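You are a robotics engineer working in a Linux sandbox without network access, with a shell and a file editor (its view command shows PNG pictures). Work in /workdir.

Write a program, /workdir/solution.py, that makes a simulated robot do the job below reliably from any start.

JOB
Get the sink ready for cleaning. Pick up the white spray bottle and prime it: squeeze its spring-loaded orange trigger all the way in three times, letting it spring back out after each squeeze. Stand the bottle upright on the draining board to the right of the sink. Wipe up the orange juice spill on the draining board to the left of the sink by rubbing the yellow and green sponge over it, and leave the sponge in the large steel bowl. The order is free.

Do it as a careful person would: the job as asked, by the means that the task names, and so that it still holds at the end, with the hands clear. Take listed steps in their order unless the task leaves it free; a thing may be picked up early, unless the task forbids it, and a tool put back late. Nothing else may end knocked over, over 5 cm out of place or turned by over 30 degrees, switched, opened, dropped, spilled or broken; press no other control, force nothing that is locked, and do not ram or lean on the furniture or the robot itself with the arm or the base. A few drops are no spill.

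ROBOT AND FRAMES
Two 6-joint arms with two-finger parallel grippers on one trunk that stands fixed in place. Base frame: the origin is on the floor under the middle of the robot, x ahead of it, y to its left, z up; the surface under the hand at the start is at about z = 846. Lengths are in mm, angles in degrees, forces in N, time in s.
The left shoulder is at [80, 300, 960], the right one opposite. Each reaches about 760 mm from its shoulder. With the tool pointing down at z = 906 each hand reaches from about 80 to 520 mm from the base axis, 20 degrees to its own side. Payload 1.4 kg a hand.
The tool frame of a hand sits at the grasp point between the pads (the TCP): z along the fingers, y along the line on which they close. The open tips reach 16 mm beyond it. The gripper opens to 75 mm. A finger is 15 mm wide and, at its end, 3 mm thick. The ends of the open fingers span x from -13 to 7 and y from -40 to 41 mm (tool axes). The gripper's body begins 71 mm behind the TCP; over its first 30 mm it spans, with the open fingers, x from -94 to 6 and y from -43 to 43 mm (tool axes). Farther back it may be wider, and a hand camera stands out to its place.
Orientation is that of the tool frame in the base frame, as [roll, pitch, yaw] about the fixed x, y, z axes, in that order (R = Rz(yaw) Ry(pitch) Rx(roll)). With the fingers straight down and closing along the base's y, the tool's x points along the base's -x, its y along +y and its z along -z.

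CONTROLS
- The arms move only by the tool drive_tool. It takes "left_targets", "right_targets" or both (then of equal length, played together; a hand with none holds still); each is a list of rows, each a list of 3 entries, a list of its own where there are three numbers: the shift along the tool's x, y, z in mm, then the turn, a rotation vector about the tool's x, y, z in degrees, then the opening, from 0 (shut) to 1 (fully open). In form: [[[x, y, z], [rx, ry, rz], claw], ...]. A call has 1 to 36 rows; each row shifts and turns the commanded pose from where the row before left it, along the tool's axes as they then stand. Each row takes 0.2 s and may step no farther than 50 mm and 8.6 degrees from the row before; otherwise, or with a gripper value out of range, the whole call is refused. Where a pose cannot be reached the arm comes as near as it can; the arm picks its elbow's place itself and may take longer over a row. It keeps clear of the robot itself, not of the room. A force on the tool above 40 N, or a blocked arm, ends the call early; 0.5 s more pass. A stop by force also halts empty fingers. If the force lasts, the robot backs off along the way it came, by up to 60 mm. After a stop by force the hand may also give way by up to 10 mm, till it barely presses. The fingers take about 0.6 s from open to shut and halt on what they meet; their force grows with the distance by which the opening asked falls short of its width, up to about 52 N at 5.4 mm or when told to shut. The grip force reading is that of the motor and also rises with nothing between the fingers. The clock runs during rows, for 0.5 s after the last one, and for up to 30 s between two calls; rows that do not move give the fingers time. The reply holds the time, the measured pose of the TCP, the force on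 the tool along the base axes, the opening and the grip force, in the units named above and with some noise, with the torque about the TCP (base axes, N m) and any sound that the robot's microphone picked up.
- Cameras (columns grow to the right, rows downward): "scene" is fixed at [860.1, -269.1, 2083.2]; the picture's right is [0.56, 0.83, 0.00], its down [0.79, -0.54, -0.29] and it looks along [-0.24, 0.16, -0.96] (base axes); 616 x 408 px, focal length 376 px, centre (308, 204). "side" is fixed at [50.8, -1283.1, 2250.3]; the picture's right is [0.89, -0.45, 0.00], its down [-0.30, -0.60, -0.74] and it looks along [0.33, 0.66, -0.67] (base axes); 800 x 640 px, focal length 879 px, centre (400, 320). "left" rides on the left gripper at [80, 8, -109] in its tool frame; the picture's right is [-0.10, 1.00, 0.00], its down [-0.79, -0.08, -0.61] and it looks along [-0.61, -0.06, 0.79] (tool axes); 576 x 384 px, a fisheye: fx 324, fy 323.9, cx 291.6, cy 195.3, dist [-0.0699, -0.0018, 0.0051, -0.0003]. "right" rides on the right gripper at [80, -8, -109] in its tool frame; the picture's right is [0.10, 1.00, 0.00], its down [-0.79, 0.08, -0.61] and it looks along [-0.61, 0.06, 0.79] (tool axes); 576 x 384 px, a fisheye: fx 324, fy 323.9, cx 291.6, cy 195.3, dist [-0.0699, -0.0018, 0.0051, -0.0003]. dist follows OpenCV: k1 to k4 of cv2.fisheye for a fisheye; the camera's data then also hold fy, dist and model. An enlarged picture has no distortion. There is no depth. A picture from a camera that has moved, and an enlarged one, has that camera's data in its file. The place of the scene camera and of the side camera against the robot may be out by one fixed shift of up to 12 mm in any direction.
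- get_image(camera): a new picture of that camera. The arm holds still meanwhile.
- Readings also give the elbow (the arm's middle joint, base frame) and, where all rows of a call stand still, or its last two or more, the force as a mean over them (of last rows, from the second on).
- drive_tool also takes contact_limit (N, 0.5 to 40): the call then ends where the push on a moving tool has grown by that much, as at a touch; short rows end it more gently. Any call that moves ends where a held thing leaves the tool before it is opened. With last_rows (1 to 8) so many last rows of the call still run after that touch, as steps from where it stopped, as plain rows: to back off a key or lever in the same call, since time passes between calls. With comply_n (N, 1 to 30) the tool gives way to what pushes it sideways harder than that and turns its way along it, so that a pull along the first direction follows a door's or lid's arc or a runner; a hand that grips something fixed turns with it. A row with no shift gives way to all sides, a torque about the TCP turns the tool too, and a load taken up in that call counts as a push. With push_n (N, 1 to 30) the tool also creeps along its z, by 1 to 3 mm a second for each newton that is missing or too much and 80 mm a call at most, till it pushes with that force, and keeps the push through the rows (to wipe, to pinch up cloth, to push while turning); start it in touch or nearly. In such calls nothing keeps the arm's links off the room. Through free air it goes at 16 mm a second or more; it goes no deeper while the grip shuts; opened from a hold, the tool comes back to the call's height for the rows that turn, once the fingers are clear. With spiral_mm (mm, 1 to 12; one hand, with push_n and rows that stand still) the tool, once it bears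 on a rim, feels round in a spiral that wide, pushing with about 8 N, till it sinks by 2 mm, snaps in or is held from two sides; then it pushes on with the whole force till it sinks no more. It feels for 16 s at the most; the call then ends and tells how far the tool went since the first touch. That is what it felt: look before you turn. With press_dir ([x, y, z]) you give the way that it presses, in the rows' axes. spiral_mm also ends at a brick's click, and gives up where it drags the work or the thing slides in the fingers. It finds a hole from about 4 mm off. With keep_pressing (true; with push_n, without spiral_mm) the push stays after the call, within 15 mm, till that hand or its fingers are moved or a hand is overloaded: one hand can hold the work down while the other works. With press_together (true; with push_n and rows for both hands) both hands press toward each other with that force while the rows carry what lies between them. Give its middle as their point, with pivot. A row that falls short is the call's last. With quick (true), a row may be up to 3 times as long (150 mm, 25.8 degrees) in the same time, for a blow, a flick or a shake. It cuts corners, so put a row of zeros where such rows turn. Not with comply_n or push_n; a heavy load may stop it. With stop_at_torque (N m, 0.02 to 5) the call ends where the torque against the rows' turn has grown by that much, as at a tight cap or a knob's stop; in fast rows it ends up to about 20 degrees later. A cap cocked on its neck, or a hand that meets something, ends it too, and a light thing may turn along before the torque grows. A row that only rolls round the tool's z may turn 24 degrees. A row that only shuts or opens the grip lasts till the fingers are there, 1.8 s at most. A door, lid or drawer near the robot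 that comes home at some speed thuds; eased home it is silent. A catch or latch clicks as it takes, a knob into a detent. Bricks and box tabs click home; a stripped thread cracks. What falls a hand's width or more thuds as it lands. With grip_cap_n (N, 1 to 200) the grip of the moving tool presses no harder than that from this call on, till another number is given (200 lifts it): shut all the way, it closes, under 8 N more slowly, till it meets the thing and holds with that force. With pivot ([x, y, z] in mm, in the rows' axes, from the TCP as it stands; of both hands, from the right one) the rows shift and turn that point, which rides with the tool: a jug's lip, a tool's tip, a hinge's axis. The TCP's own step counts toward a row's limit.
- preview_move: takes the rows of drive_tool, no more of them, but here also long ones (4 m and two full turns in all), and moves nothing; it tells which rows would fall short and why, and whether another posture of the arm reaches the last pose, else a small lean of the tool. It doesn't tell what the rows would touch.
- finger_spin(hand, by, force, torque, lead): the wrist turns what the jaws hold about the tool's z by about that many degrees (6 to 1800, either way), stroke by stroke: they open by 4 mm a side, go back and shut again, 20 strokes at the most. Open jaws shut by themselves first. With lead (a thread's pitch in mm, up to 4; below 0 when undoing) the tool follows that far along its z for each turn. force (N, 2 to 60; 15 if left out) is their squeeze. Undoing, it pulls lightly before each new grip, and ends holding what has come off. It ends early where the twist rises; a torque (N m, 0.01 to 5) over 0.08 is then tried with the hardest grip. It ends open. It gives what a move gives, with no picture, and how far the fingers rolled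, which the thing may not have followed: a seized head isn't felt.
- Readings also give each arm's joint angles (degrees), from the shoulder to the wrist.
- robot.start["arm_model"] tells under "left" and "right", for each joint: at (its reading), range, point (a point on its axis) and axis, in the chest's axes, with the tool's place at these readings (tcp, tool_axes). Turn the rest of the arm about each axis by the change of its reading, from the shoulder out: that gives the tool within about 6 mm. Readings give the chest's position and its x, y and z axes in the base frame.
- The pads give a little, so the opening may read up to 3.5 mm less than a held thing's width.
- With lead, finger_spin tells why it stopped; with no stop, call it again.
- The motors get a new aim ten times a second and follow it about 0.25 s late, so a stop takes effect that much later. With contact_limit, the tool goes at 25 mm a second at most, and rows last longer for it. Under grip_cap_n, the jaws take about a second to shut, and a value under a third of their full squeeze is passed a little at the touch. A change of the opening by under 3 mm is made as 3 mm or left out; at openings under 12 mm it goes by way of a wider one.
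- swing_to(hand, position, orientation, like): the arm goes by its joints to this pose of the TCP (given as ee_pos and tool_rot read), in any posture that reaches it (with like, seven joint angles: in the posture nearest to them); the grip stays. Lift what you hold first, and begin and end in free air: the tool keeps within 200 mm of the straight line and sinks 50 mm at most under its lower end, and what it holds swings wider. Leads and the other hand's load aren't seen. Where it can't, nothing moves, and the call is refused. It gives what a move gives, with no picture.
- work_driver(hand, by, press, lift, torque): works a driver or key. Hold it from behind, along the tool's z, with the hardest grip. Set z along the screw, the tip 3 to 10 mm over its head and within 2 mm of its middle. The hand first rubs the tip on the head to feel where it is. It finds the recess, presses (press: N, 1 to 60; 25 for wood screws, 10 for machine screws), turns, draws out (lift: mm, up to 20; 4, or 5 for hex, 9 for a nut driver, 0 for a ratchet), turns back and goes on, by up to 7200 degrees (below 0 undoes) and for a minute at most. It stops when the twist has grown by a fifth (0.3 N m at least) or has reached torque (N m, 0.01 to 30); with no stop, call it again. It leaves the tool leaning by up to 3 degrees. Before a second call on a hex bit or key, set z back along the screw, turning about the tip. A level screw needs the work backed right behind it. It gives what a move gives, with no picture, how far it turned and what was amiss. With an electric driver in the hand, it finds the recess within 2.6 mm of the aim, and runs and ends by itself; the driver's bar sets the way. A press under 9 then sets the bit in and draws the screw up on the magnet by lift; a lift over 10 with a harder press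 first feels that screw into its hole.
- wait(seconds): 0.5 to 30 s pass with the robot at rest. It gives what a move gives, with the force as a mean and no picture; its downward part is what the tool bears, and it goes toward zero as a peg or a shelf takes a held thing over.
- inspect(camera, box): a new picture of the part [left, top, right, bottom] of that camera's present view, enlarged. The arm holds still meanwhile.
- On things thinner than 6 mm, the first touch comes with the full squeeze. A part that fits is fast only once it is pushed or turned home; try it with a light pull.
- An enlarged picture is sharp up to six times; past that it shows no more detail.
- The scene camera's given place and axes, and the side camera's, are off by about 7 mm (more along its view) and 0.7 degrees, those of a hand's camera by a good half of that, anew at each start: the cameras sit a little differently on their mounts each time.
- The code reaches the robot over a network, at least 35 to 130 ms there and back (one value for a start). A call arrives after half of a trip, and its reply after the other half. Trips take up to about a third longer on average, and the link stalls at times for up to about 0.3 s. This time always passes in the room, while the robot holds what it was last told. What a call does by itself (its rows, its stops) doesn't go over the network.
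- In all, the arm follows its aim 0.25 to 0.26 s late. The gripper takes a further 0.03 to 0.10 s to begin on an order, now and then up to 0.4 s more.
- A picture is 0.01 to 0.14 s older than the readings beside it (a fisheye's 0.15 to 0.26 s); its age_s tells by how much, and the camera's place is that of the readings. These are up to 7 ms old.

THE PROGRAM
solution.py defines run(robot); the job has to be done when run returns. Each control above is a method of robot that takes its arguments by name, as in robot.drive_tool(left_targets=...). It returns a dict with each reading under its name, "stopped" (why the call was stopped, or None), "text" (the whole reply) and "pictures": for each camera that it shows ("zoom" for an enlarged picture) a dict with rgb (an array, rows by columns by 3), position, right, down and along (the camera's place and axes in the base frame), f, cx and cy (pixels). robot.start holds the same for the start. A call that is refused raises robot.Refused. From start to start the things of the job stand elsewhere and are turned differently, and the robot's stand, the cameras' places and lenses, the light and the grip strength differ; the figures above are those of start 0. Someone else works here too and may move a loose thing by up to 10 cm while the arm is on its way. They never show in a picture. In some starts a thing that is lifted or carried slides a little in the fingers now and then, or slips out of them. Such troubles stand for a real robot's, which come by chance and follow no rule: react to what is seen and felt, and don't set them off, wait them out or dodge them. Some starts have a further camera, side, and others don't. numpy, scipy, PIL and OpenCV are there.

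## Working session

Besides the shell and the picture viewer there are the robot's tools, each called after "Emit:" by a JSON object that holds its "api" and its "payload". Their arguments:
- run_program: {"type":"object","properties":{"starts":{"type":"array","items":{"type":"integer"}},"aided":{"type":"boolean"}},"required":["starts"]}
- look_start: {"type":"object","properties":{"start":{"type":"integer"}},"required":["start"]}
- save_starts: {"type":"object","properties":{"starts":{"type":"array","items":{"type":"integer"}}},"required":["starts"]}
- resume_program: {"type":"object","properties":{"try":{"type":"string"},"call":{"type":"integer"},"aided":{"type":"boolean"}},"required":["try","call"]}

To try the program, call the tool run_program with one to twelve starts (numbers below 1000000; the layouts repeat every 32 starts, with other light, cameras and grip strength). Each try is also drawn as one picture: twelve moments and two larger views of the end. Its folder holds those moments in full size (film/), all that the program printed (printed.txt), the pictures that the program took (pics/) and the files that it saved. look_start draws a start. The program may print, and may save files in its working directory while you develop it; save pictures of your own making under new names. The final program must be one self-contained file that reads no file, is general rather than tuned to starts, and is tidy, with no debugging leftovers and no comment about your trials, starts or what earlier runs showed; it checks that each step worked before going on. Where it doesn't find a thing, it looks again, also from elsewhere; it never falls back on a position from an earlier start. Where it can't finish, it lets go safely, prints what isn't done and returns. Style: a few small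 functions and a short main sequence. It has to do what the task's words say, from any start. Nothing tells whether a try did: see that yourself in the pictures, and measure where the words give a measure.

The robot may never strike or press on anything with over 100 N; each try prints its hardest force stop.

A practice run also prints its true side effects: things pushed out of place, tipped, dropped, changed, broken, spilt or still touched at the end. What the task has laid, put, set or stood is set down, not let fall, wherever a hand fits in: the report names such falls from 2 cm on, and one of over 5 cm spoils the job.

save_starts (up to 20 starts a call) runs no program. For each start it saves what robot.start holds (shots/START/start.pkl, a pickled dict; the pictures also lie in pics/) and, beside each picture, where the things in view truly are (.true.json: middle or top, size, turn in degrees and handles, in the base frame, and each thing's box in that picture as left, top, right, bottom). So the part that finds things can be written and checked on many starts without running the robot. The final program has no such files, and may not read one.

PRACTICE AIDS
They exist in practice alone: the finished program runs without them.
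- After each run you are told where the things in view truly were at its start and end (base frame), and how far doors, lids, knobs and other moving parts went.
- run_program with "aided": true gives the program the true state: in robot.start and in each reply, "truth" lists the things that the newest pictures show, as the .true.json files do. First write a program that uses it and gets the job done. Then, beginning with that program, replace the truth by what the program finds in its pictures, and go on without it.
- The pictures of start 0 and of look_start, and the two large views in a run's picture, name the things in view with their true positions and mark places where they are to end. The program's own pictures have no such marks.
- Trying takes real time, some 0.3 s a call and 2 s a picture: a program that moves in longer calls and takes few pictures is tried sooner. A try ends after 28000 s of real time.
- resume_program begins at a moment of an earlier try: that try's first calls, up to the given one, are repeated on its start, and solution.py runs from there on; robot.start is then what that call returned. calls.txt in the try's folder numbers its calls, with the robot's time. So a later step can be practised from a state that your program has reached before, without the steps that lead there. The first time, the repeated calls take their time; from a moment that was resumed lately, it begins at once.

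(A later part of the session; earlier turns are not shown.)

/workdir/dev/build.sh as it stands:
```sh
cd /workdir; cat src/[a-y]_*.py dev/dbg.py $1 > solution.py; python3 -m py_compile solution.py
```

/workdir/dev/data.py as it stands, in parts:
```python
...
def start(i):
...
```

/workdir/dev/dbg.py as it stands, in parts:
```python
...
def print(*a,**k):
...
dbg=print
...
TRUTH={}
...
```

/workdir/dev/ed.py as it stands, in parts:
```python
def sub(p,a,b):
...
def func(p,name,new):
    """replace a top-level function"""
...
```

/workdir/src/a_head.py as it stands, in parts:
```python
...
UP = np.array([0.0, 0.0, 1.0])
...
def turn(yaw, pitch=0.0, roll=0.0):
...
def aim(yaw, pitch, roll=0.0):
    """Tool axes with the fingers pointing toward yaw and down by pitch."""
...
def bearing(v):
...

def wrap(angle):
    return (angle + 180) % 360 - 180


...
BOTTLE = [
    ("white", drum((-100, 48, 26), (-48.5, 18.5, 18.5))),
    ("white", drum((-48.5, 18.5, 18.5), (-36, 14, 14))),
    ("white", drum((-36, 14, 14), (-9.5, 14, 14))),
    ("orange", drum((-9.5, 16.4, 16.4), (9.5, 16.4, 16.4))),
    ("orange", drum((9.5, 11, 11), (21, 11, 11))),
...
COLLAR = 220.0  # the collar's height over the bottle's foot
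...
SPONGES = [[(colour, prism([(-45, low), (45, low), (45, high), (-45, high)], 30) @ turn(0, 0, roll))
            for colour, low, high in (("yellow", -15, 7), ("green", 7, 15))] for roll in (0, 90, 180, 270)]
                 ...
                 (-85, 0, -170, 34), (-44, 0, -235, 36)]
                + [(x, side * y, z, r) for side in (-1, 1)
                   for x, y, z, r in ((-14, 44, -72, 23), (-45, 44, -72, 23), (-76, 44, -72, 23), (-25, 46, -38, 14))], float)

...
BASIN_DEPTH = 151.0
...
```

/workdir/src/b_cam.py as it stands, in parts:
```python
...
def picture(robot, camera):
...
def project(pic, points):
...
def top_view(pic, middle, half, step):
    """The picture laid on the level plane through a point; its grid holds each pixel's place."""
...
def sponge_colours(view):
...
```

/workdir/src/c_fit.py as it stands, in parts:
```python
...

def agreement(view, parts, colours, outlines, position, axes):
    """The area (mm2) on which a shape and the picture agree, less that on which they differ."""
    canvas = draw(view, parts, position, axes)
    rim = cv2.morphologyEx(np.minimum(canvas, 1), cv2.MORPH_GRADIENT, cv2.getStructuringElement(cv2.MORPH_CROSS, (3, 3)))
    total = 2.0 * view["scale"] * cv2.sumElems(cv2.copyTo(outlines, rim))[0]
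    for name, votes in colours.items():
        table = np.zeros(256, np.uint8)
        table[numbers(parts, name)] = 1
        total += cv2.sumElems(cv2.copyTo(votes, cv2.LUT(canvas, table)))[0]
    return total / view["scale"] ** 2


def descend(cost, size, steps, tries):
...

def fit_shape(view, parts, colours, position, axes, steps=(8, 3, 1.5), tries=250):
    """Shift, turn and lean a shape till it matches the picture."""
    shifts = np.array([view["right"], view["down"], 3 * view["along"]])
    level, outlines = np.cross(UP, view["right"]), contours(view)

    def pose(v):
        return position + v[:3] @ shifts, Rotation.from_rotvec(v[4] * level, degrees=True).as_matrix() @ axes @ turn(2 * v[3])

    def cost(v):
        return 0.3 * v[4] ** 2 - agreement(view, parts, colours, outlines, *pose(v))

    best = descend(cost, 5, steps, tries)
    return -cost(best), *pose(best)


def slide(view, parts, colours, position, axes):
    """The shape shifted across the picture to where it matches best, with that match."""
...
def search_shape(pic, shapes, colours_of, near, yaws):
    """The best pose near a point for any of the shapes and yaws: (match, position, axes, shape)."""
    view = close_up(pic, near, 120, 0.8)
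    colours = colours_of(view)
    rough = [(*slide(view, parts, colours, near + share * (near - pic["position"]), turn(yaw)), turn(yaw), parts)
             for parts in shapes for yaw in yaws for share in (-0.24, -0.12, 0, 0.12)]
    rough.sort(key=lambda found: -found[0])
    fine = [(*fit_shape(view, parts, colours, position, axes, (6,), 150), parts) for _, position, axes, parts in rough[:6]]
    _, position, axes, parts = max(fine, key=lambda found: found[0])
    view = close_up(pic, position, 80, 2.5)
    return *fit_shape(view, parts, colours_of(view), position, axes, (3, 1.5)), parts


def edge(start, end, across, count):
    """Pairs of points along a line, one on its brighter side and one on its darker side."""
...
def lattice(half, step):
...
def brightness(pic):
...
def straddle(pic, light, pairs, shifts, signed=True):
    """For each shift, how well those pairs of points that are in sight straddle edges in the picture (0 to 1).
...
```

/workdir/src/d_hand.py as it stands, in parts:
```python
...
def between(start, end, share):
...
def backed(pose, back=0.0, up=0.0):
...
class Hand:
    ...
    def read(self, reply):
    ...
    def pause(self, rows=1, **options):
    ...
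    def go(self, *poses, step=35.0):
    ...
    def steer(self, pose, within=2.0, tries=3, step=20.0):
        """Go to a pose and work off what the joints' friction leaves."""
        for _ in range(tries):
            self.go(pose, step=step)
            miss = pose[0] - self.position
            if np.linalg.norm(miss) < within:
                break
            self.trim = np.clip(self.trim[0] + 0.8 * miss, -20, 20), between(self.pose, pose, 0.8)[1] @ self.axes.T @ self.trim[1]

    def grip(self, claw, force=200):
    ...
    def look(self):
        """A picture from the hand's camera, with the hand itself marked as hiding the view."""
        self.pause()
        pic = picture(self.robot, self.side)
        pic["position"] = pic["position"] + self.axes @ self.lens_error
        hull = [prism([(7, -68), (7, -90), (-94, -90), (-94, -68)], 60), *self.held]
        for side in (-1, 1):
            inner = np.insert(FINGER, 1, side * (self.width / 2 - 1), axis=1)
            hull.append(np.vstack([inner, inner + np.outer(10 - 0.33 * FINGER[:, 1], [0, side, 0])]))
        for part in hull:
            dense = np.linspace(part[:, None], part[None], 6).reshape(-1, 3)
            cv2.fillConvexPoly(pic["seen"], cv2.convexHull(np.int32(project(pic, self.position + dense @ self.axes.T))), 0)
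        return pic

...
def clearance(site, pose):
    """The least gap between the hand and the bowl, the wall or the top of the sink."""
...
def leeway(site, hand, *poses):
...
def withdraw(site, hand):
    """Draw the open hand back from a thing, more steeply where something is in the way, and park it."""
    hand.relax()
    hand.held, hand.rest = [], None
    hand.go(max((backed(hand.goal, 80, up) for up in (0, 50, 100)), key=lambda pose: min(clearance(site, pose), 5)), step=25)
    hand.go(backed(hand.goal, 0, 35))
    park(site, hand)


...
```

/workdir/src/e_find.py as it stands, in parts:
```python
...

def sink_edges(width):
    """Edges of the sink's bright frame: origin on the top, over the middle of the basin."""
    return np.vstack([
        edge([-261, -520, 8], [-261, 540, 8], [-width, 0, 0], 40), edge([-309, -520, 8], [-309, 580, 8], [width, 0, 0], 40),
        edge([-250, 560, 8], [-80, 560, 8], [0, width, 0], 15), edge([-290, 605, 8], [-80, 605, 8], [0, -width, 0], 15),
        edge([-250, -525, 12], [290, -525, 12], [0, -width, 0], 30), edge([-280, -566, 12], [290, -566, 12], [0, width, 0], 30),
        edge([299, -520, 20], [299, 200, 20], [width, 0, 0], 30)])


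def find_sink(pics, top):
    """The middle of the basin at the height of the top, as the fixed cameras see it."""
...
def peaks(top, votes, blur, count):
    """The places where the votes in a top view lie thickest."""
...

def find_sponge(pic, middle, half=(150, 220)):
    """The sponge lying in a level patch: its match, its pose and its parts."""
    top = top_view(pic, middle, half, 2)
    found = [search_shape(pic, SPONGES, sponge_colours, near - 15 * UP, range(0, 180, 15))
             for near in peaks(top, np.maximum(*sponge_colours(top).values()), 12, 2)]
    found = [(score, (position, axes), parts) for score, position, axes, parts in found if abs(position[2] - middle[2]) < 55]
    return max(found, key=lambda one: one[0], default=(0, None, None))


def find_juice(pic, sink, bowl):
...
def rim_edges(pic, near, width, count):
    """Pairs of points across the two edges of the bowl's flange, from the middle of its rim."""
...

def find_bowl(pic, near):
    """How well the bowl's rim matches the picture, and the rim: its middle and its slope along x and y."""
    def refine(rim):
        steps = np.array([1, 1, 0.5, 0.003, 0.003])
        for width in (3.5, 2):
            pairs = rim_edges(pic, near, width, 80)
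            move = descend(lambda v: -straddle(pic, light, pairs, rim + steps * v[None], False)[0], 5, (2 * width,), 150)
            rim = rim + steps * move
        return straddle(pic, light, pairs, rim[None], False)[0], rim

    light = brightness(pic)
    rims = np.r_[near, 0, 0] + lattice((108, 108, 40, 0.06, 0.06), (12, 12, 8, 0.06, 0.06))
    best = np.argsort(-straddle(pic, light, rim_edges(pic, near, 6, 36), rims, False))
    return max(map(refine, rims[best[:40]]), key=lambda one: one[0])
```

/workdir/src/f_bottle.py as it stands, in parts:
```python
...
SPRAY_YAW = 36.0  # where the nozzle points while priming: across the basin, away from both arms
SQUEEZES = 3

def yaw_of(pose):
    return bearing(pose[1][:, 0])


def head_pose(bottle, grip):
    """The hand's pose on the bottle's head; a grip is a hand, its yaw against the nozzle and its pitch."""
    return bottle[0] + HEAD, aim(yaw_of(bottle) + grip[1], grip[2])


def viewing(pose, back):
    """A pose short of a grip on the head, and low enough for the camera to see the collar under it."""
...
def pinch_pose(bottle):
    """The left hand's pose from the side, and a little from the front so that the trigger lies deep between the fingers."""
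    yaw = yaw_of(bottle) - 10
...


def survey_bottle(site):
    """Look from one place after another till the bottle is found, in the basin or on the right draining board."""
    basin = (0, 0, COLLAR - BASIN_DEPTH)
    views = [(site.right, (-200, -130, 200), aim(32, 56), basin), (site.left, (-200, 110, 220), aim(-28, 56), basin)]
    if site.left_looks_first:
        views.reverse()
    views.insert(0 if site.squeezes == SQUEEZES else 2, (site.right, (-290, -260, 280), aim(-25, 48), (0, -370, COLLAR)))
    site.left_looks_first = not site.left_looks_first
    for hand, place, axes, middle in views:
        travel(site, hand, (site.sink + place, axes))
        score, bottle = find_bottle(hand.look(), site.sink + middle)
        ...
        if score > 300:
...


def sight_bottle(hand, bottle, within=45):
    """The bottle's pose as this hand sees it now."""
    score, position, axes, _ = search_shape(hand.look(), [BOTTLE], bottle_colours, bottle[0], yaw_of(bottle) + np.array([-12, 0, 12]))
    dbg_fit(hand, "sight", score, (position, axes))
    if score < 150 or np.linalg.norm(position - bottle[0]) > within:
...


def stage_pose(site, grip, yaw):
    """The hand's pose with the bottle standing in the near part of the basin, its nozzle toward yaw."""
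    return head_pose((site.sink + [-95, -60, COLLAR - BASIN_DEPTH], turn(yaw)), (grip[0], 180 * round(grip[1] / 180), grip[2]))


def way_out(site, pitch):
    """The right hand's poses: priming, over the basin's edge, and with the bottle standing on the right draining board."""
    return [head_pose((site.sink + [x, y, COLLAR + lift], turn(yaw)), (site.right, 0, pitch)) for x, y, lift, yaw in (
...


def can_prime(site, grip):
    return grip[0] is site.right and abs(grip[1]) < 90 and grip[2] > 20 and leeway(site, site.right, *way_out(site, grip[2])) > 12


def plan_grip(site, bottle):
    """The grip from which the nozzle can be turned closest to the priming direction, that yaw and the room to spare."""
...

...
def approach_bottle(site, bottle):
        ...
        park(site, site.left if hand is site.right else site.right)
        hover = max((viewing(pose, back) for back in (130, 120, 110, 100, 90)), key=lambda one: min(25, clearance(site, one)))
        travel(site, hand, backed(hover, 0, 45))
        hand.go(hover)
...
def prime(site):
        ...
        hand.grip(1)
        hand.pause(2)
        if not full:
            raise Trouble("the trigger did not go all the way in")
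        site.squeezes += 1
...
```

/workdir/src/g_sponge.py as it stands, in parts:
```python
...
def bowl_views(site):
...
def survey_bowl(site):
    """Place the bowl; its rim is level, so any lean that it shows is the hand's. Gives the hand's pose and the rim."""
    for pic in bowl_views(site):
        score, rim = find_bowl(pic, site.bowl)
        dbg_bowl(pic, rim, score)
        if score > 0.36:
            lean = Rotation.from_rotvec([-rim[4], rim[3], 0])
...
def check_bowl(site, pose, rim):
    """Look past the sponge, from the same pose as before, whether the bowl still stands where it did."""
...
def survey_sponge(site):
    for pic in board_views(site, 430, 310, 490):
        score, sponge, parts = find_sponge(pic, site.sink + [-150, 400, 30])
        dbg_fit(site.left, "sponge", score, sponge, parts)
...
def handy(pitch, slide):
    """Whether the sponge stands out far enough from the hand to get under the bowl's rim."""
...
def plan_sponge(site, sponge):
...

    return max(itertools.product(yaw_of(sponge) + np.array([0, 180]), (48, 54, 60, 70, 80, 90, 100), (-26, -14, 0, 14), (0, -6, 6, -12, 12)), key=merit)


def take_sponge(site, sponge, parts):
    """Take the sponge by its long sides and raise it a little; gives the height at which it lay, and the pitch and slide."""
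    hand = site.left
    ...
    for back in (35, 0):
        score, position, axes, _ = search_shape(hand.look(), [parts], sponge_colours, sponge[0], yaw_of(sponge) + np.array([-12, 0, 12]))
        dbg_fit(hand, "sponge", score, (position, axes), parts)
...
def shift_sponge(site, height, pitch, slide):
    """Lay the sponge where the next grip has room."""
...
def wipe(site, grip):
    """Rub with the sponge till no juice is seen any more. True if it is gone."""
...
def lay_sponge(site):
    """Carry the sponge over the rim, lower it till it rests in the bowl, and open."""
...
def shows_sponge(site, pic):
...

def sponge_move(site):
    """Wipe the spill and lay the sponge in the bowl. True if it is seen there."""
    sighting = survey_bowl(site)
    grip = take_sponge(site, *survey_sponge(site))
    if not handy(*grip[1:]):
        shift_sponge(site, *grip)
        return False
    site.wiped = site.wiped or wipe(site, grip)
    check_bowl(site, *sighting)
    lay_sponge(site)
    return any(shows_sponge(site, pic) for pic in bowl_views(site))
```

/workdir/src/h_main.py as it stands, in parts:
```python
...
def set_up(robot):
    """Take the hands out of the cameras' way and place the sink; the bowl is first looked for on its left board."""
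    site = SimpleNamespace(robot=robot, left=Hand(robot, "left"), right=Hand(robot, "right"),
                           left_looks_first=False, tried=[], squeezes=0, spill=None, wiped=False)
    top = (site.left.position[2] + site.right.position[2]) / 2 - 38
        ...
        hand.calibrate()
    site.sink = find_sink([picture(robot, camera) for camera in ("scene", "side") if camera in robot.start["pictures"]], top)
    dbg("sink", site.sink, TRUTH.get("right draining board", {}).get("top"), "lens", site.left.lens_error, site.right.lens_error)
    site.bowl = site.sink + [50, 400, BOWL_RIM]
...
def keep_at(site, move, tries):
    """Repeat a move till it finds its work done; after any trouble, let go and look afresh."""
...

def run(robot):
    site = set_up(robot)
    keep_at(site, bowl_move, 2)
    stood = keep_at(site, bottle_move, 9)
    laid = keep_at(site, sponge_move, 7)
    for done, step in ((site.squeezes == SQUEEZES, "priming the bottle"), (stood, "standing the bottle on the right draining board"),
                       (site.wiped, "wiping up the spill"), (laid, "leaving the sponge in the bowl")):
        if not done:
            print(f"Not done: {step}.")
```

```bash
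cd /workdir && cat dev/pp.py; python3 - <<'E'
import sys; sys.path.insert(0,'dev')
from ed import *
sub('a_head.py','''                + [(x, side * y, z, r) for side in (-1, 1)
                   for x, y, z, r in ((-14, 44, -72, 23), (-45, 44, -72, 23), (-76, 44, -72, 23), (-25, 46, -38, 14))], float)''',
'''                + [(x, y, -72, 23) for x in (-14, -45, -76) for y in (-44, 44)]
                + [(-25, y, -38, 14) for y in (-46, 46)], float)''')
sub('c_fit.py' if 'def agreement' in open('src/c_fit.py').read() else 'b_cam.py','''    rim = cv2.morphologyEx(np.minimum(canvas, 1), cv2.MORPH_GRADIENT, cv2.getStructuringElement(cv2.MORPH_CROSS, (3, 3)))
''','''    cross = cv2.getStructuringElement(cv2.MORPH_CROSS, (3, 3))
    rim = cv2.morphologyEx(np.minimum(canvas, 1), cv2.MORPH_GRADIENT, cross)
''')
sub('c_fit.py','''        return position + v[:3] @ shifts, Rotation.from_rotvec(v[4] * level, degrees=True).as_matrix() @ axes @ turn(2 * v[3])
''','''        lean = Rotation.from_rotvec(v[4] * level, degrees=True).as_matrix()
        return position + v[:3] @ shifts, lean @ axes @ turn(2 * v[3])
''')
sub('c_fit.py','''    fine = [(*fit_shape(view, parts, colours, position, axes, (6,), 150), parts) for _, position, axes, parts in rough[:6]]
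''','''    fine = [(*fit_shape(view, parts, colours, *pose, (6,), 150), parts) for _, *pose, parts in rough[:6]]
''')
sub('c_fit.py','def fit_shape(view, parts, colours, position, axes, steps=(8, 3, 1.5), tries=250):','def fit_shape(view, parts, colours, position, axes, steps, tries):')
sub('c_fit.py','colours_of(view), position, axes, (3, 1.5)), parts','colours_of(view), position, axes, (3, 1.5), 250), parts')
sub('d_hand.py','''            self.trim = np.clip(self.trim[0] + 0.8 * miss, -20, 20), between(self.pose, pose, 0.8)[1] @ self.axes.T @ self.trim[1]
''','''            swing = between(self.pose, pose, 0.8)[1] @ self.axes.T
            self.trim = np.clip(self.trim[0] + 0.8 * miss, -20, 20), swing @ self.trim[1]
''')
sub('d_hand.py','''            dense = np.linspace(part[:, None], part[None], 6).reshape(-1, 3)
            cv2.fillConvexPoly(pic["seen"], cv2.convexHull(np.int32(project(pic, self.position + dense @ self.axes.T))), 0)
''','''            dense = self.position + np.linspace(part[:, None], part[None], 6).reshape(-1, 3) @ self.axes.T
            cv2.fillConvexPoly(pic["seen"], cv2.convexHull(np.int32(project(pic, dense))), 0)
''')
sub('d_hand.py','''    hand.go(max((backed(hand.goal, 80, up) for up in (0, 50, 100)), key=lambda pose: min(clearance(site, pose), 5)), step=25)
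''','''    poses = [backed(hand.goal, 80, up) for up in (0, 50, 100)]
    hand.go(max(poses, key=lambda pose: min(clearance(site, pose), 5)), step=25)
''')
func('e_find.py','sink_edges','''def sink_edges(width):
    """Edges of the sink's bright frame: origin on the top, over the middle of the basin."""
    return np.vstack([edge([-261, -520, 8], [-261, 540, 8], [-width, 0, 0], 40),
                      edge([-309, -520, 8], [-309, 580, 8], [width, 0, 0], 40),
                      edge([-250, 560, 8], [-80, 560, 8], [0, width, 0], 15),
                      edge([-290, 605, 8], [-80, 605, 8], [0, -width, 0], 15),
                      edge([-250, -525, 12], [290, -525, 12], [0, -width, 0], 30),
                      edge([-280, -566, 12], [290, -566, 12], [0, width, 0], 30),
                      edge([299, -520, 20], [299, 200, 20], [width, 0, 0], 30)])
''')
func('e_find.py','find_sponge','''def find_sponge(pic, middle, half=(150, 220)):
    """The sponge lying in a level patch: its match, its pose and its parts."""
    top, found = top_view(pic, middle, half, 2), []
    for near in peaks(top, np.maximum(*sponge_colours(top).values()), 12, 2):
        score, position, axes, parts = search_shape(pic, SPONGES, sponge_colours, near - 15 * UP, range(0, 180, 15))
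        if abs(position[2] - middle[2]) < 55:
            found.append((score, (position, axes), parts))
    return max(found, key=lambda one: one[0], default=(0, None, None))
''')
func('e_find.py','find_bowl','''def find_bowl(pic, near):
    """How well the bowl's rim matches the picture, and the rim: its middle and its slope along x and y."""
    def match(pairs, rim):
        return straddle(pic, light, pairs, rim[None], False)[0]

    def refine(rim):
        steps = np.array([1, 1, 0.5, 0.003, 0.003])
        for width in (3.5, 2):
            pairs = rim_edges(pic, near, width, 80)
            rim = rim + steps * descend(lambda v: -match(pairs, rim + steps * v), 5, (2 * width,), 150)
        return match(pairs, rim), rim

    light = brightness(pic)
    rims = np.r_[near, 0, 0] + lattice((108, 108, 40, 0.06, 0.06), (12, 12, 8, 0.06, 0.06))
    best = np.argsort(-straddle(pic, light, rim_edges(pic, near, 6, 36), rims, False))
    return max(map(refine, rims[best[:40]]), key=lambda one: one[0])
''')
sub('f_bottle.py','''"""The left hand's pose from the side, and a little from the front so that the trigger lies deep between the fingers."""''','''"""The left hand's pose: from the side and a little from the front, so that the trigger lies deep in the jaws."""''')
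sub('f_bottle.py','''    views.insert(0 if site.squeezes == SQUEEZES else 2, (site.right, (-290, -260, 280), aim(-25, 48), (0, -370, COLLAR)))
    site.left_looks_first = not site.left_looks_first
''','''    site.left_looks_first = not site.left_looks_first
    views.insert(0 if site.squeezes == SQUEEZES else 2, (site.right, (-290, -260, 280), aim(-25, 48), board))
''')
sub('f_bottle.py','''    basin = (0, 0, COLLAR - BASIN_DEPTH)
''','''    basin, board = (0, 0, COLLAR - BASIN_DEPTH), (0, -370, COLLAR)
''')
sub('f_bottle.py','''def sight_bottle(hand, bottle, within=45):
    """The bottle's pose as this hand sees it now."""
    score, position, axes, _ = search_shape(hand.look(), [BOTTLE], bottle_colours, bottle[0], yaw_of(bottle) + np.array([-12, 0, 12]))
''','''def sight_bottle(hand, bottle, within):
    """The bottle's pose as this hand sees it now."""
    score, position, axes, _ = search_shape(hand.look(), [BOTTLE], bottle_colours, bottle[0], yaws_near(bottle))
''')
sub('f_bottle.py','''def yaw_of(pose):
    return bearing(pose[1][:, 0])


''','')
sub('a_head.py','''def wrap(angle):''','''def yaw_of(pose):
    return bearing(pose[1][:, 0])


def yaws_near(pose):
    return yaw_of(pose) + np.array([-12, 0, 12])


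def wrap(angle):''')
func('f_bottle.py','stage_pose','''def stage_pose(site, grip, yaw):
    """The hand's pose with the bottle standing in the near part of the basin, its nozzle toward yaw."""
    bottle = site.sink + [-95, -60, COLLAR - BASIN_DEPTH], turn(yaw)
    return head_pose(bottle, (grip[0], 180 * round(grip[1] / 180), grip[2]))
''')
sub('f_bottle.py','''"""The right hand's poses: priming, over the basin's edge, and with the bottle standing on the right draining board."""''','''"""The right hand's poses with the bottle: priming, over the basin's edge, over the draining board and on it."""''')
func('f_bottle.py','can_prime','''def can_prime(site, grip):
    """Whether the right hand holds the head from behind, leaving the trigger free, and gets to the board that way."""
    hand, yaw, pitch = grip
    return hand is site.right and abs(yaw) < 90 and pitch > 20 and leeway(site, hand, *way_out(site, pitch)) > 12
''')
func('f_bottle.py','plan_grip','''def grip_room(site, hand, pose):
    return leeway(site, hand, pose, viewing(pose, 45), viewing(pose, 90), backed(pose, 0, 40))


def best_turn(site, grip):
    """How far from the priming direction the nozzle stays if the bottle is turned with this grip."""
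    def cost(off):
        return abs(off) + 50 * max(0, 12 - grip_room(site, grip[0], stage_pose(site, grip, SPRAY_YAW + off)))

    return min(range(-180, 180, 6), key=cost)


def plan_grip(site, bottle):
    """The grip that brings the nozzle closest to the priming direction, the yaw it gets to and the room to spare."""
    plans = []
    for hand, end, pitch in itertools.product((site.right, site.left), (0, 180), (45, 40, 35, 30, 22, 15, 8)):
        off = best_turn(site, (hand, end, pitch))
        handicap = abs(off) + 100 * (not can_prime(site, (hand, end, pitch))) - 0.4 * min(pitch, 80 - pitch)
        handicap += 3 * site.tried.count((hand, pitch))
        for skew in (0, -12, 12, -22, 22, -30, 30):
            grip = hand, end + skew, pitch
            spare = grip_room(site, hand, head_pose(bottle, grip))
            cost = handicap + 0.02 * skew**2 - 0.3 * min(spare, 25) + 30 * max(0, 8 - spare)
            plans.append((cost, grip, SPRAY_YAW + off, spare))
    return min(plans, key=lambda plan: plan[0])[1:]
''')
sub('f_bottle.py','''        hover = max((viewing(pose, back) for back in (130, 120, 110, 100, 90)), key=lambda one: min(25, clearance(site, one)))
''','''        hover = max((viewing(pose, back) for back in range(130, 89, -10)), key=lambda p: min(25, clearance(site, p)))
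''')
sub('f_bottle.py','''        hand.pause(2)
        if not full:''','''        hand.pause(2)
        dbg_back(site)
        if not full:''')
sub('g_sponge.py','''    return max(itertools.product(yaw_of(sponge) + np.array([0, 180]), (48, 54, 60, 70, 80, 90, 100), (-26, -14, 0, 14), (0, -6, 6, -12, 12)), key=merit)
''','''    yaws, pitches = (yaw_of(sponge), yaw_of(sponge) + 180), (48, 54, 60, 70, 80, 90, 100)
    return max(itertools.product(yaws, pitches, (-26, -14, 0, 14), (0, -6, 6, -12, 12)), key=merit)
''')
sub('g_sponge.py','''"""Take the sponge by its long sides and raise it a little; gives the height at which it lay, and the pitch and slide."""''','''"""Take the sponge by its long sides and raise it; gives the height at which it lay, the pitch and the slide."""''')
sub('g_sponge.py','sponge[0], yaw_of(sponge) + np.array([-12, 0, 12]))','sponge[0], yaws_near(sponge))')
sub('g_sponge.py','if score > 0.36:','if score > 0.33:')
func('g_sponge.py','sponge_move','''def sponge_move(site):
    """One move with the sponge: shift it for a better grip, or wipe and lay it in the bowl. True if it is there."""
    if site.wiped is not None and any(shows_sponge(site, pic) for pic in bowl_views(site)):
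        return True
    sighting = survey_bowl(site)
    grip = take_sponge(site, *survey_sponge(site))
    if handy(*grip[1:]):
        site.wiped = site.wiped or wipe(site, grip)
        check_bowl(site, *sighting)
        lay_sponge(site)
    else:
        shift_sponge(site, *grip)
    return False
''')
sub('h_main.py','wiped=False','wiped=None')
sub('h_main.py','''    site.sink = find_sink([picture(robot, camera) for camera in ("scene", "side") if camera in robot.start["pictures"]], top)
''','''    cameras = [camera for camera in ("scene", "side") if camera in robot.start["pictures"]]
    site.sink = find_sink([picture(robot, camera) for camera in cameras], top)
''')
func('h_main.py','run','''def run(robot):
    site = set_up(robot)
    keep_at(site, bowl_move, 2)
    stood = keep_at(site, bottle_move, 10)
    laid = keep_at(site, sponge_move, 8)
    for done, step in ((site.squeezes == SQUEEZES, "priming the bottle"),
                       (stood, "standing the bottle on the right draining board"),
                       (site.wiped, "wiping up the spill"),
                       (laid, "leaving the sponge in the bowl")):
        if not done:
            print(f"Not done: {step}.")
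''')
open('dev/dbg.py','a').write('''def dbg_back(site):
    if 'truth' not in site.left.robot.start: return
    picture(site.left.robot,'left'); print('back',TRUTH.get('spray bottle trigger',{}).get('now'),site.left.width)
''')
E
sh dev/final.sh; sh dev/build.sh
```

```text
import glob,re,sys,numpy as np
np.set_printoptions(precision=0,suppress=True)
for d in sorted(glob.glob('runs/'+sys.argv[1]+'*')):
    L=open(d+'/dbg.txt').read().split('\n')
    for i,l in enumerate(L):
        if l.startswith('trigger -0.0 7'):
            s=[x for x in L[:i] if x.startswith('sight')][-1]; p=[x for x in L[:i] if x.startswith('plan')][-1]
            a=np.array(eval(re.search(r'truth (\[.*?\])',s)[1])); b=np.array(eval(re.search(r"'centre': (\[.*?\])",l)[1]))
            N=[x for x in L[i+1:] if x.startswith('trigger')][:3]; c=np.array(eval(re.search(r"'centre': (\[.*?\])",N[0])[1]))
            R=np.array([[.81,.59,0],[.59,-.81,0],[0,0,1]])
            print(d[5:],p[11:19],'approach',R@(b-a),'squeeze',R@(c-b),[n[8:17] for n in N],re.search(r'score \d+',s)[0])
1081 lines
```

Emit:
{"api": "run_program", "payload": {"starts": [128,129,131,136,142,143,144,145,147,148], "aided": true}}

```text
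start 128: the program ran to its end; ended at 316 s after 174 calls; force stops 0; side effects: none; picture: runs/028_start128/film.png
truly, at the start (base frame, mm): spray bottle middle [551.0, 31.0, 832.0], turned 82.0 degrees; spray bottle trigger middle [545.0, -6.0, 922.0], turned to -0.0 degrees (shut 0.0, open 20.0); right draining board top [655.0, -385.0, 846.0], turned -90.0 degrees; sponge middle [442.0, 448.0, 864.0]; large steel bowl middle [725.0, 421.0, 919.0], turned -90.0 degrees; black cupboard door middle [371.0, 281.0, 473.0], turned to 0.0 degrees (shut 0.0, open 92.0); white cupboard door middle [371.0, -261.0, 473.0], turned to 0.0 degrees (shut 0.0, open 110.0); stop cock middle [253.0, 602.0, 1160.0], turned to 90.0 degrees (shut 0.0, open 90.0)
truly, at the end (base frame, mm): spray bottle middle [575.0, -370.0, 981.0], turned 179.0 degrees; spray bottle trigger middle [611.0, -371.0, 1072.0], turned to -0.0 degrees (shut 0.0, open 20.0); right draining board top [655.0, -385.0, 846.0], turned -90.0 degrees; sponge middle [794.0, 449.0, 875.0]; large steel bowl middle [725.0, 421.0, 919.0], turned -90.0 degrees; stop cock middle [253.0, 602.0, 1160.0], turned to 90.0 degrees (shut 0.0, open 90.0)
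truly, parts that move: spray bottle trigger turns from 0 (shut) to 20 (open) degrees: -0 at the start, -0 to 20 on the way, -0 at the end; black cupboard door turns from 0 (shut) to 92 (open) degrees: 0 at the start, 0 to 0 on the way, 0 at the end; white cupboard door turns from 0 (shut) to 110 (open) degrees: 0 at the start, 0 to 0 on the way, 0 at the end; stop cock turns from 0 (shut) to 90 (open) degrees: 90 at the start, 90 to 90 on the way, 90 at the end; tap lever turns from 0 (shut) to 90 (open) degrees: 0 at the start, 0 to 0 on the way, 0 at the end; socket switch turns from -9 (shut) to 9 (open) degrees: -9 at the start, -9 to -9 on the way, -9 at the end

start 129: the program ran to its end; ended at 311 s after 170 calls; force stops 0; side effects: none; picture: runs/028_start129/film.png
truly, at the start (base frame, mm): spray bottle middle [457.0, 8.0, 832.0], turned 90.0 degrees; spray bottle trigger middle [457.0, -28.0, 922.0], turned to -0.0 degrees (shut 0.0, open 20.0); right draining board top [605.0, -435.0, 846.0], turned -90.0 degrees; sponge middle [376.0, 363.0, 862.0]; large steel bowl middle [675.0, 371.0, 919.0], turned -90.0 degrees; stop cock middle [203.0, 552.0, 1160.0], turned to 90.0 degrees (shut 0.0, open 90.0); black cupboard door middle [321.0, 231.0, 473.0], turned to 0.0 degrees (shut 0.0, open 92.0); white cupboard door middle [321.0, -311.0, 473.0], turned to 0.0 degrees (shut 0.0, open 110.0)
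truly, at the end (base frame, mm): spray bottle middle [512.0, -431.0, 981.0], turned 179.0 degrees; spray bottle trigger middle [549.0, -431.0, 1072.0], turned to -0.0 degrees (shut 0.0, open 20.0); right draining board top [605.0, -435.0, 846.0], turned -90.0 degrees; sponge middle [732.0, 366.0, 871.0]; large steel bowl middle [675.0, 371.0, 919.0], turned -90.0 degrees; stop cock middle [203.0, 552.0, 1160.0], turned to 90.0 degrees (shut 0.0, open 90.0)
truly, parts that move: spray bottle trigger turns from 0 (shut) to 20 (open) degrees: -0 at the start, -0 to 20 on the way, -0 at the end; stop cock turns from 0 (shut) to 90 (open) degrees: 90 at the start, 90 to 90 on the way, 90 at the end; black cupboard door turns from 0 (shut) to 92 (open) degrees: 0 at the start, 0 to 0 on the way, 0 at the end; white cupboard door turns from 0 (shut) to 110 (open) degrees: 0 at the start, 0 to 0 on the way, 0 at the end; tap lever turns from 0 (shut) to 90 (open) degrees: 0 at the start, 0 to 0 on the way, 0 at the end

start 131: the program ran to its end; ended at 247 s after 136 calls; force stops 0; side effects: none; picture: runs/028_start131/film.png
truly, at the start (base frame, mm): spray bottle middle [501.0, 66.0, 832.0], turned 177.0 degrees; spray bottle trigger middle [538.0, 64.0, 922.0], turned to -0.0 degrees (shut 0.0, open 20.0); right draining board top [605.0, -385.0, 846.0], turned -90.0 degrees; sponge middle [413.0, 464.0, 863.0]; large steel bowl middle [675.0, 421.0, 919.0], turned -90.0 degrees; black cupboard door middle [321.0, 281.0, 473.0], turned to 0.0 degrees (shut 0.0, open 92.0); white cupboard door middle [321.0, -261.0, 473.0], turned to 0.0 degrees (shut 0.0, open 110.0)
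truly, at the end (base frame, mm): spray bottle middle [527.0, -375.0, 981.0], turned -178.0 degrees; spray bottle trigger middle [564.0, -374.0, 1072.0], turned to -0.0 degrees (shut 0.0, open 20.0); right draining board top [605.0, -385.0, 846.0], turned -90.0 degrees; sponge middle [723.0, 428.0, 870.0]; large steel bowl middle [675.0, 421.0, 919.0], turned -90.0 degrees; stop cock middle [203.0, 602.0, 1160.0], turned to 90.0 degrees (shut 0.0, open 90.0)
truly, parts that move: spray bottle trigger turns from 0 (shut) to 20 (open) degrees: -0 at the start, -0 to 20 on the way, -0 at the end; black cupboard door turns from 0 (shut) to 92 (open) degrees: 0 at the start, 0 to 0 on the way, 0 at the end; white cupboard door turns from 0 (shut) to 110 (open) degrees: 0 at the start, 0 to 0 on the way, 0 at the end; stop cock turns from 0 (shut) to 90 (open) degrees: 90 at the start, 90 to 90 on the way, 90 at the end; tap lever turns from 0 (shut) to 90 (open) degrees: 0 at the start, 0 to 0 on the way, 0 at the end

start 136: the program ran to its end; ended at 344 s after 170 calls; force stops 0; side effects: none; picture: runs/028_start136/film.png
truly, at the start (base frame, mm): spray bottle middle [620.0, 104.0, 832.0], turned 28.0 degrees; spray bottle trigger middle [587.0, 87.0, 922.0], turned to -0.0 degrees (shut 0.0, open 20.0); right draining board top [655.0, -285.0, 846.0], turned -90.0 degrees; sponge middle [467.0, 526.0, 863.0]; large steel bowl middle [725.0, 521.0, 919.0], turned -90.0 degrees; black cupboard door middle [371.0, 381.0, 473.0], turned to 0.0 degrees (shut 0.0, open 92.0); white cupboard door middle [371.0, -161.0, 473.0], turned to 0.0 degrees (shut 0.0, open 110.0)
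truly, at the end (base frame, mm): spray bottle middle [564.0, -276.0, 981.0], turned -180.0 degrees; spray bottle trigger middle [600.0, -276.0, 1072.0], turned to -0.0 degrees (shut 0.0, open 20.0); right draining board top [655.0, -285.0, 846.0], turned -90.0 degrees; sponge middle [768.0, 521.0, 867.0]; large steel bowl middle [725.0, 521.0, 919.0], turned -90.0 degrees; stop cock middle [253.0, 702.0, 1160.0], turned to 90.0 degrees (shut 0.0, open 90.0)
truly, parts that move: spray bottle trigger turns from 0 (shut) to 20 (open) degrees: -0 at the start, -0 to 20 on the way, -0 at the end; black cupboard door turns from 0 (shut) to 92 (open) degrees: 0 at the start, 0 to 0 on the way, 0 at the end; white cupboard door turns from 0 (shut) to 110 (open) degrees: 0 at the start, 0 to 0 on the way, 0 at the end; stop cock turns from 0 (shut) to 90 (open) degrees: 90 at the start, 90 to 90 on the way, 90 at the end; tap lever turns from 0 (shut) to 90 (open) degrees: 0 at the start, 0 to 0 on the way, 0 at the end; socket switch turns from -9 (shut) to 9 (open) degrees: -9 at the start, -9 to -9 on the way, -9 at the end

start 142: the program ran to its end; ended at 665 s after 288 calls; force stops 0; side effects: spray tipped; spray was dropped, not set down; spray bottle was let fall 14 cm into its place; picture: runs/028_start142/film.png
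truly, at the start (base frame, mm): spray bottle middle [555.0, -3.0, 832.0], turned 26.0 degrees; spray bottle trigger middle [522.0, -19.0, 922.0], turned to -0.0 degrees (shut 0.0, open 20.0); right draining board top [605.0, -335.0, 846.0], turned -90.0 degrees; sponge middle [400.0, 509.0, 863.0]; large steel bowl middle [675.0, 471.0, 919.0], turned -90.0 degrees; black cupboard door middle [321.0, 331.0, 473.0], turned to 0.0 degrees (shut 0.0, open 92.0); white cupboard door middle [321.0, -211.0, 473.0], turned to 0.0 degrees (shut 0.0, open 110.0)
truly, at the end (base frame, mm): spray bottle middle [643.0, -22.0, 724.0], turned -78.0 degrees; spray bottle trigger middle [723.0, 33.0, 722.0], turned to -0.0 degrees (shut 0.0, open 20.0); right draining board top [605.0, -335.0, 846.0], turned -90.0 degrees; sponge middle [719.0, 431.0, 872.0]; large steel bowl middle [675.0, 471.0, 919.0], turned -90.0 degrees; stop cock middle [203.0, 652.0, 1160.0], turned to 90.0 degrees (shut 0.0, open 90.0)
truly, parts that move: spray bottle trigger turns from 0 (shut) to 20 (open) degrees: -0 at the start, -0 to -0 on the way, -0 at the end; black cupboard door turns from 0 (shut) to 92 (open) degrees: 0 at the start, 0 to 0 on the way, 0 at the end; white cupboard door turns from 0 (shut) to 110 (open) degrees: 0 at the start, 0 to 0 on the way, 0 at the end; stop cock turns from 0 (shut) to 90 (open) degrees: 90 at the start, 90 to 90 on the way, 90 at the end; tap lever turns from 0 (shut) to 90 (open) degrees: 0 at the start, 0 to 0 on the way, 0 at the end

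start 143: the program ran to its end; ended at 321 s after 172 calls; force stops 0; side effects: none; picture: runs/028_start143/film.png
truly, at the start (base frame, mm): spray bottle middle [499.0, 104.0, 832.0], turned 52.0 degrees; spray bottle trigger middle [477.0, 75.0, 922.0], turned to -0.0 degrees (shut 0.0, open 20.0); right draining board top [605.0, -335.0, 846.0], turned -90.0 degrees; sponge middle [394.0, 462.0, 863.0]; large steel bowl middle [670.0, 477.0, 919.0], turned 92.0 degrees; black cupboard door middle [321.0, 331.0, 473.0], turned to 0.0 degrees (shut 0.0, open 92.0); white cupboard door middle [321.0, -211.0, 473.0], turned to 0.0 degrees (shut 0.0, open 110.0)
truly, at the end (base frame, mm): spray bottle middle [525.0, -301.0, 981.0], turned 179.0 degrees; spray bottle trigger middle [562.0, -301.0, 1072.0], turned to -0.0 degrees (shut 0.0, open 20.0); right draining board top [605.0, -335.0, 846.0], turned -90.0 degrees; sponge middle [719.0, 445.0, 873.0]; large steel bowl middle [670.0, 477.0, 919.0], turned 92.0 degrees; stop cock middle [203.0, 652.0, 1160.0], turned to 90.0 degrees (shut 0.0, open 90.0)
truly, parts that move: spray bottle trigger turns from 0 (shut) to 20 (open) degrees: -0 at the start, -0 to 20 on the way, -0 at the end; black cupboard door turns from 0 (shut) to 92 (open) degrees: 0 at the start, 0 to 0 on the way, 0 at the end; white cupboard door turns from 0 (shut) to 110 (open) degrees: 0 at the start, 0 to 0 on the way, 0 at the end; stop cock turns from 0 (shut) to 90 (open) degrees: 90 at the start, 90 to 90 on the way, 90 at the end; tap lever turns from 0 (shut) to 90 (open) degrees: 0 at the start, 0 to 0 on the way, 0 at the end

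start 144: the program ran to its end; ended at 319 s after 169 calls; force stops 0; side effects: none; picture: runs/028_start144/film.png
truly, at the start (base frame, mm): spray bottle middle [602.0, 108.0, 832.0], turned -6.0 degrees; spray bottle trigger middle [565.0, 112.0, 922.0], turned to -0.0 degrees (shut 0.0, open 20.0); right draining board top [605.0, -285.0, 846.0], turned -90.0 degrees; sponge middle [398.0, 599.0, 863.0]; large steel bowl middle [675.0, 521.0, 919.0], turned -90.0 degrees; black cupboard door middle [321.0, 381.0, 473.0], turned to 0.0 degrees (shut 0.0, open 92.0); white cupboard door middle [321.0, -161.0, 473.0], turned to 0.0 degrees (shut 0.0, open 110.0)
truly, at the end (base frame, mm): spray bottle middle [526.0, -290.0, 981.0], turned -179.0 degrees; spray bottle trigger middle [563.0, -290.0, 1072.0], turned to -0.0 degrees (shut 0.0, open 20.0); right draining board top [605.0, -285.0, 846.0], turned -90.0 degrees; sponge middle [745.0, 530.0, 874.0]; large steel bowl middle [675.0, 521.0, 919.0], turned -90.0 degrees; stop cock middle [203.0, 702.0, 1160.0], turned to 90.0 degrees (shut 0.0, open 90.0)
truly, parts that move: spray bottle trigger turns from 0 (shut) to 20 (open) degrees: -0 at the start, -0 to 20 on the way, -0 at the end; black cupboard door turns from 0 (shut) to 92 (open) degrees: 0 at the start, 0 to 0 on the way, 0 at the end; white cupboard door turns from 0 (shut) to 110 (open) degrees: 0 at the start, 0 to 0 on the way, 0 at the end; stop cock turns from 0 (shut) to 90 (open) degrees: 90 at the start, 90 to 90 on the way, 90 at the end; tap lever turns from 0 (shut) to 90 (open) degrees: 0 at the start, 0 to 0 on the way, 0 at the end; socket switch turns from -9 (shut) to 9 (open) degrees: -9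 at the start, -9 to -9 on the way, -9 at the end

start 145: the program ran to its end; ended at 321 s after 170 calls; force stops 0; side effects: none; picture: runs/028_start145/film.png
truly, at the start (base frame, mm): spray bottle middle [522.0, 44.0, 832.0], turned 104.0 degrees; spray bottle trigger middle [530.0, 8.0, 922.0], turned to -0.0 degrees (shut 0.0, open 20.0); right draining board top [605.0, -335.0, 846.0], turned -90.0 degrees; sponge middle [389.0, 485.0, 862.0]; large steel bowl middle [675.0, 471.0, 919.0], turned -90.0 degrees
truly, at the end (base frame, mm): spray bottle middle [539.0, -338.0, 981.0], turned -180.0 degrees; spray bottle trigger middle [575.0, -338.0, 1072.0], turned to -0.0 degrees (shut 0.0, open 20.0); right draining board top [605.0, -335.0, 846.0], turned -90.0 degrees; sponge middle [713.0, 424.0, 873.0]; large steel bowl middle [675.0, 471.0, 919.0], turned -90.0 degrees; stop cock middle [203.0, 652.0, 1160.0], turned to 90.0 degrees (shut 0.0, open 90.0)
truly, parts that move: spray bottle trigger turns from 0 (shut) to 20 (open) degrees: -0 at the start, -0 to 20 on the way, -0 at the end; stop cock turns from 0 (shut) to 90 (open) degrees: 90 at the start, 90 to 90 on the way, 90 at the end; white cupboard door turns from 0 (shut) to 110 (open) degrees: 0 at the start, 0 to 0 on the way, 0 at the end; tap lever turns from 0 (shut) to 90 (open) degrees: 0 at the start, 0 to 0 on the way, 0 at the end; black cupboard door turns from 0 (shut) to 92 (open) degrees: 0 at the start, 0 to 0 on the way, 0 at the end

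start 147: the program ran to its end; ended at 310 s after 168 calls; force stops 0; side effects: none; picture: runs/028_start147/film.png
truly, at the start (base frame, mm): spray bottle middle [647.0, -44.0, 832.0], turned -101.0 degrees; spray bottle trigger middle [655.0, -8.0, 922.0], turned to -0.0 degrees (shut 0.0, open 20.0); right draining board top [655.0, -335.0, 846.0], turned -90.0 degrees; sponge middle [436.0, 463.0, 862.0]; large steel bowl middle [725.0, 471.0, 919.0], turned -90.0 degrees; black cupboard door middle [371.0, 331.0, 473.0], turned to 0.0 degrees (shut 0.0, open 92.0); white cupboard door middle [371.0, -211.0, 473.0], turned to 0.0 degrees (shut 0.0, open 110.0)
truly, at the end (base frame, mm): spray bottle middle [572.0, -323.0, 981.0], turned 176.0 degrees; spray bottle trigger middle [609.0, -325.0, 1072.0], turned to -0.0 degrees (shut 0.0, open 20.0); right draining board top [655.0, -335.0, 846.0], turned -90.0 degrees; sponge middle [784.0, 497.0, 872.0]; large steel bowl middle [725.0, 471.0, 919.0], turned -90.0 degrees; stop cock middle [253.0, 652.0, 1160.0], turned to 90.0 degrees (shut 0.0, open 90.0)
truly, parts that move: spray bottle trigger turns from 0 (shut) to 20 (open) degrees: -0 at the start, -0 to 20 on the way, -0 at the end; black cupboard door turns from 0 (shut) to 92 (open) degrees: 0 at the start, 0 to 0 on the way, 0 at the end; white cupboard door turns from 0 (shut) to 110 (open) degrees: 0 at the start, 0 to 0 on the way, 0 at the end; stop cock turns from 0 (shut) to 90 (open) degrees: 90 at the start, 90 to 90 on the way, 90 at the end; tap lever turns from 0 (shut) to 90 (open) degrees: 0 at the start, 0 to 0 on the way, 0 at the end; socket switch turns from -9 (shut) to 9 (open) degrees: -9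 at the start, -9 to -9 on the way, -9 at the end

start 148: the program ran to its end; ended at 339 s after 182 calls; force stops 0; side effects: none; picture: runs/028_start148/film.png
truly, at the start (base frame, mm): spray bottle middle [559.0, 3.0, 832.0], turned 104.0 degrees; spray bottle trigger middle [567.0, -33.0, 922.0], turned to -0.0 degrees (shut 0.0, open 20.0); right draining board top [655.0, -385.0, 846.0], turned -90.0 degrees; sponge middle [445.0, 423.0, 863.0]; large steel bowl middle [725.0, 421.0, 919.0], turned -90.0 degrees; white cupboard door middle [371.0, -261.0, 473.0], turned to 0.0 degrees (shut 0.0, open 110.0); black cupboard door middle [371.0, 281.0, 473.0], turned to 0.0 degrees (shut 0.0, open 92.0); stop cock middle [253.0, 602.0, 1160.0], turned to 90.0 degrees (shut 0.0, open 90.0)
truly, at the end (base frame, mm): spray bottle middle [576.0, -383.0, 981.0], turned -178.0 degrees; spray bottle trigger middle [612.0, -381.0, 1072.0], turned to -0.0 degrees (shut 0.0, open 20.0); right draining board top [655.0, -385.0, 846.0], turned -90.0 degrees; sponge middle [740.0, 392.0, 866.0]; large steel bowl middle [725.0, 421.0, 919.0], turned -90.0 degrees; stop cock middle [253.0, 602.0, 1160.0], turned to 90.0 degrees (shut 0.0, open 90.0)
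truly, parts that move: spray bottle trigger turns from 0 (shut) to 20 (open) degrees: -0 at the start, -0 to 20 on the way, -0 at the end; white cupboard door turns from 0 (shut) to 110 (open) degrees: 0 at the start, 0 to 0 on the way, 0 at the end; black cupboard door turns from 0 (shut) to 92 (open) degrees: 0 at the start, 0 to 0 on the way, 0 at the end; stop cock turns from 0 (shut) to 90 (open) degrees: 90 at the start, 90 to 90 on the way, 90 at the end; tap lever turns from 0 (shut) to 90 (open) degrees: 0 at the start, 0 to 0 on the way, 0 at the end
```

```bash
cd /workdir && grep -h "^back" runs/028*/dbg.txt | awk '{printf "%s ",$2}'; echo; awk '/^Trying/{n++} n<1' runs/028_start142/dbg.txt | sed -E 's/ +/ /g' | cut -c1-230 | tail -42
```

```text
-0.0 -0.0 -0.0 -0.0 -0.0 -0.0 -0.0 -0.0 -0.0 -0.0 -0.0 -0.0 -0.0 -0.0 -0.0 -0.0 -0.0 -0.0 -0.0 -0.0 -0.0 -0.0 -0.0 -0.0 -0.0 -0.0 -0.0 
 l t2.1 n7 p[ 284.5 299.7 1039.9] e[-0.3 59.4 -0.2] lag[-4.5 0.3 0.1] [0.3 0.6 0.2] w75.0 g0.0 f[ 1.9 -1.4 2.3] 
lens left [0. 2.4 2.5] 0.78
 r t5.7 n7 p[ 281.1 -301. 1039.3] e[-0.5 60.2 -0.5] lag[-1.1 1. 0.7] [ 0.5 -0.2 0.5] w75.0 g0.0 f[-1.2 -0.4 -4.3] 
lens right [-6.9 3.9 2. ] 0.7
sink [594. 48. 847.] [605.0, -335.0, 846.0] lens [-3.4 -0.3 0.5] [-5. -6.4 -0.8]
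 l t10.4 n6 p[ 333.1 445.7 1156.7] e[ 3.5 47.2 0.2] lag[0.9 2.3 0.2] [-0.5 -0.2 -0.2] w75.0 g0.0 f[-1. -4.9 -6.9] 
bowl [680.7 465.5 989.5] [ 0.3 -0.5] 0.5 [675.0, 471.0, 919.0]
levelled [679.9 467.1 992. ]
 l t16.9 n6 p[ 278. 302.7 1040.9] e[ 0.1 60.2 0.2] lag[ 2. -2.7 -0.9] [-0.1 -0.2 -0.2] w75.0 g0.1 f[2.1 2.1 4.3] 
 r t19.2 n8 p[ 390.6 -87.7 1045.8] e[31. 56.6 -0.2] lag[3.4 5.7 1.2] [ 1. -0.6 0.2] w75.0 g0.0 f[-6.1 -4. -5. ] 
survey right score 1658 [580.8 5.1 916. ] yaw -152.9 in tool [-102.2 -19.2 224.9] truth [555.0, -3.0, 832.0] 26.0 0
plan left (168, 30) 84.0 25.240810101527565
 r t37.0 n8 p[ 283.9 -301.9 1040.7] e[-0.5 59.5 -0.3] lag[-3.9 1.9 -0.7] [0.5 0.5 0.3] w75.0 g0.1 f[2.1 2.2 1. ] 
 l t40.1 n12 p[ 469.8 -20.8 1035.7] e[14.7 30.2 -0.3] lag[ 2.3 -3.5 -6.2] [ 0.4 -0.2 0.3] w75.0 g0.0 f[-4.8 10.5 -4.3] 
 l t41.1 n2 p[470.8 -25. 991.9] e[14.7 30.1 -0.5] lag[ 1.3 0.7 -7.4] [ 0.5 -0.1 0.5] w75.0 g0.0 f[0.4 0.7 2.3] 
sight left score 2042 [563.7 -3.1 910.7] yaw -154.1 in tool [ 22.4 -2.3 123.2] truth [555.0, -3.0, 832.0] 26.0 0
plan left (168, 35) 84.0 20.264810144999956
 l t48.1 n2 p[491.4 -19.8 973.7] e[13.4 34.8 -0.6] lag[ 4.7 -0. -2.6] [0.4 0.2 0.6] w75.0 g0.0 f[-7.1 8.9 -2.4] 
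 l t49.0 n1 p[495.9 -19.9 972.5] e[13.7 34.7 -0.2] lag[ 4. 0. -3.4] [0.5 0.5 0.7] w75.0 g0.1 f[-8.9 9.1 -3.8] 
sight left score 2093 [563.2 -0.3 912.5] yaw -154.0 in tool [ 9.8 3.5 91.8] truth [555.0, -3.0, 832.0] 26.0 0
 l t54.1 n2 p[531.2 -7.1 962.9] e[14.4 34.8 0.5] lag[ 4. -1.2 -5. ] [ 0.1 0.4 -0. ] w75.0 g0.1 f[-4.1 3.5 -1.6] 
sight left score 2355 [563.4 -0.3 913.2] yaw -153.7 in tool [22.5 -0.4 54.8] truth [555.0, -3.0, 832.0] 26.0 0
 l t58.9 n2 p[563. -0.5 951. ] e[14.7 35. 0.4] lag[ 4.1 0.2 -3.8] [-0.1 0.2 0.1] w75.0 g0.0 f[-8.8 6.9 -2.4] 
sight left score 2788 [562.1 -0.3 914.3] yaw -154.2 in tool [30.7 0.3 20.5] truth [555.0, -3.0, 832.0] 26.0 0
 l t63.4 n1 p[564.5 -1.9 952.3] e[14.3 34.8 0.1] lag[ 1.4 1.6 -4.1] [-0.1 0.4 0.4] w75.0 g0.1 f[-1.1 0.9 -0.2] 
 l t64.2 n1 p[563.2 -1.4 948.1] e[14.1 35.2 0.3] lag[ 0.8 2.3 -1.5] [-0.3 0.1 0.1] w75.0 g0.0 f[ 6.9 -6.3 1.4] 
 l t68.4 n2 p[562.6 0.2 942.2] e[14.4 35.4 0.9] lag[1.4 0.7 4.4] [-0.6 -0.1 -0.5] w25.7 g8.3 f[-2.7 1.9 0.3] {'grip_cap_n': 12} 
 l t69.4 n2 p[564. -2.2 942.5] e[13.6 35.5 -0.4] lag[0. 3.1 4.1] [ 0.3 -0.2 0.8] w23.9 g56.3 f[ 0.5 0.4 -0.5] {'grip_cap_n': 200} 
 l t72.1 n32 p[ 572.3 -9.3 1049.1] e[-2.3 25.2 -7.1] lag[0. 0. 0.] [0. 0. 0.] w0.0 g43.2 f[ 0.6 -0.8 0.7] ['stopped in row 8 (left hand): the held thing left the tool; the commanded pose is now the measured one']
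```

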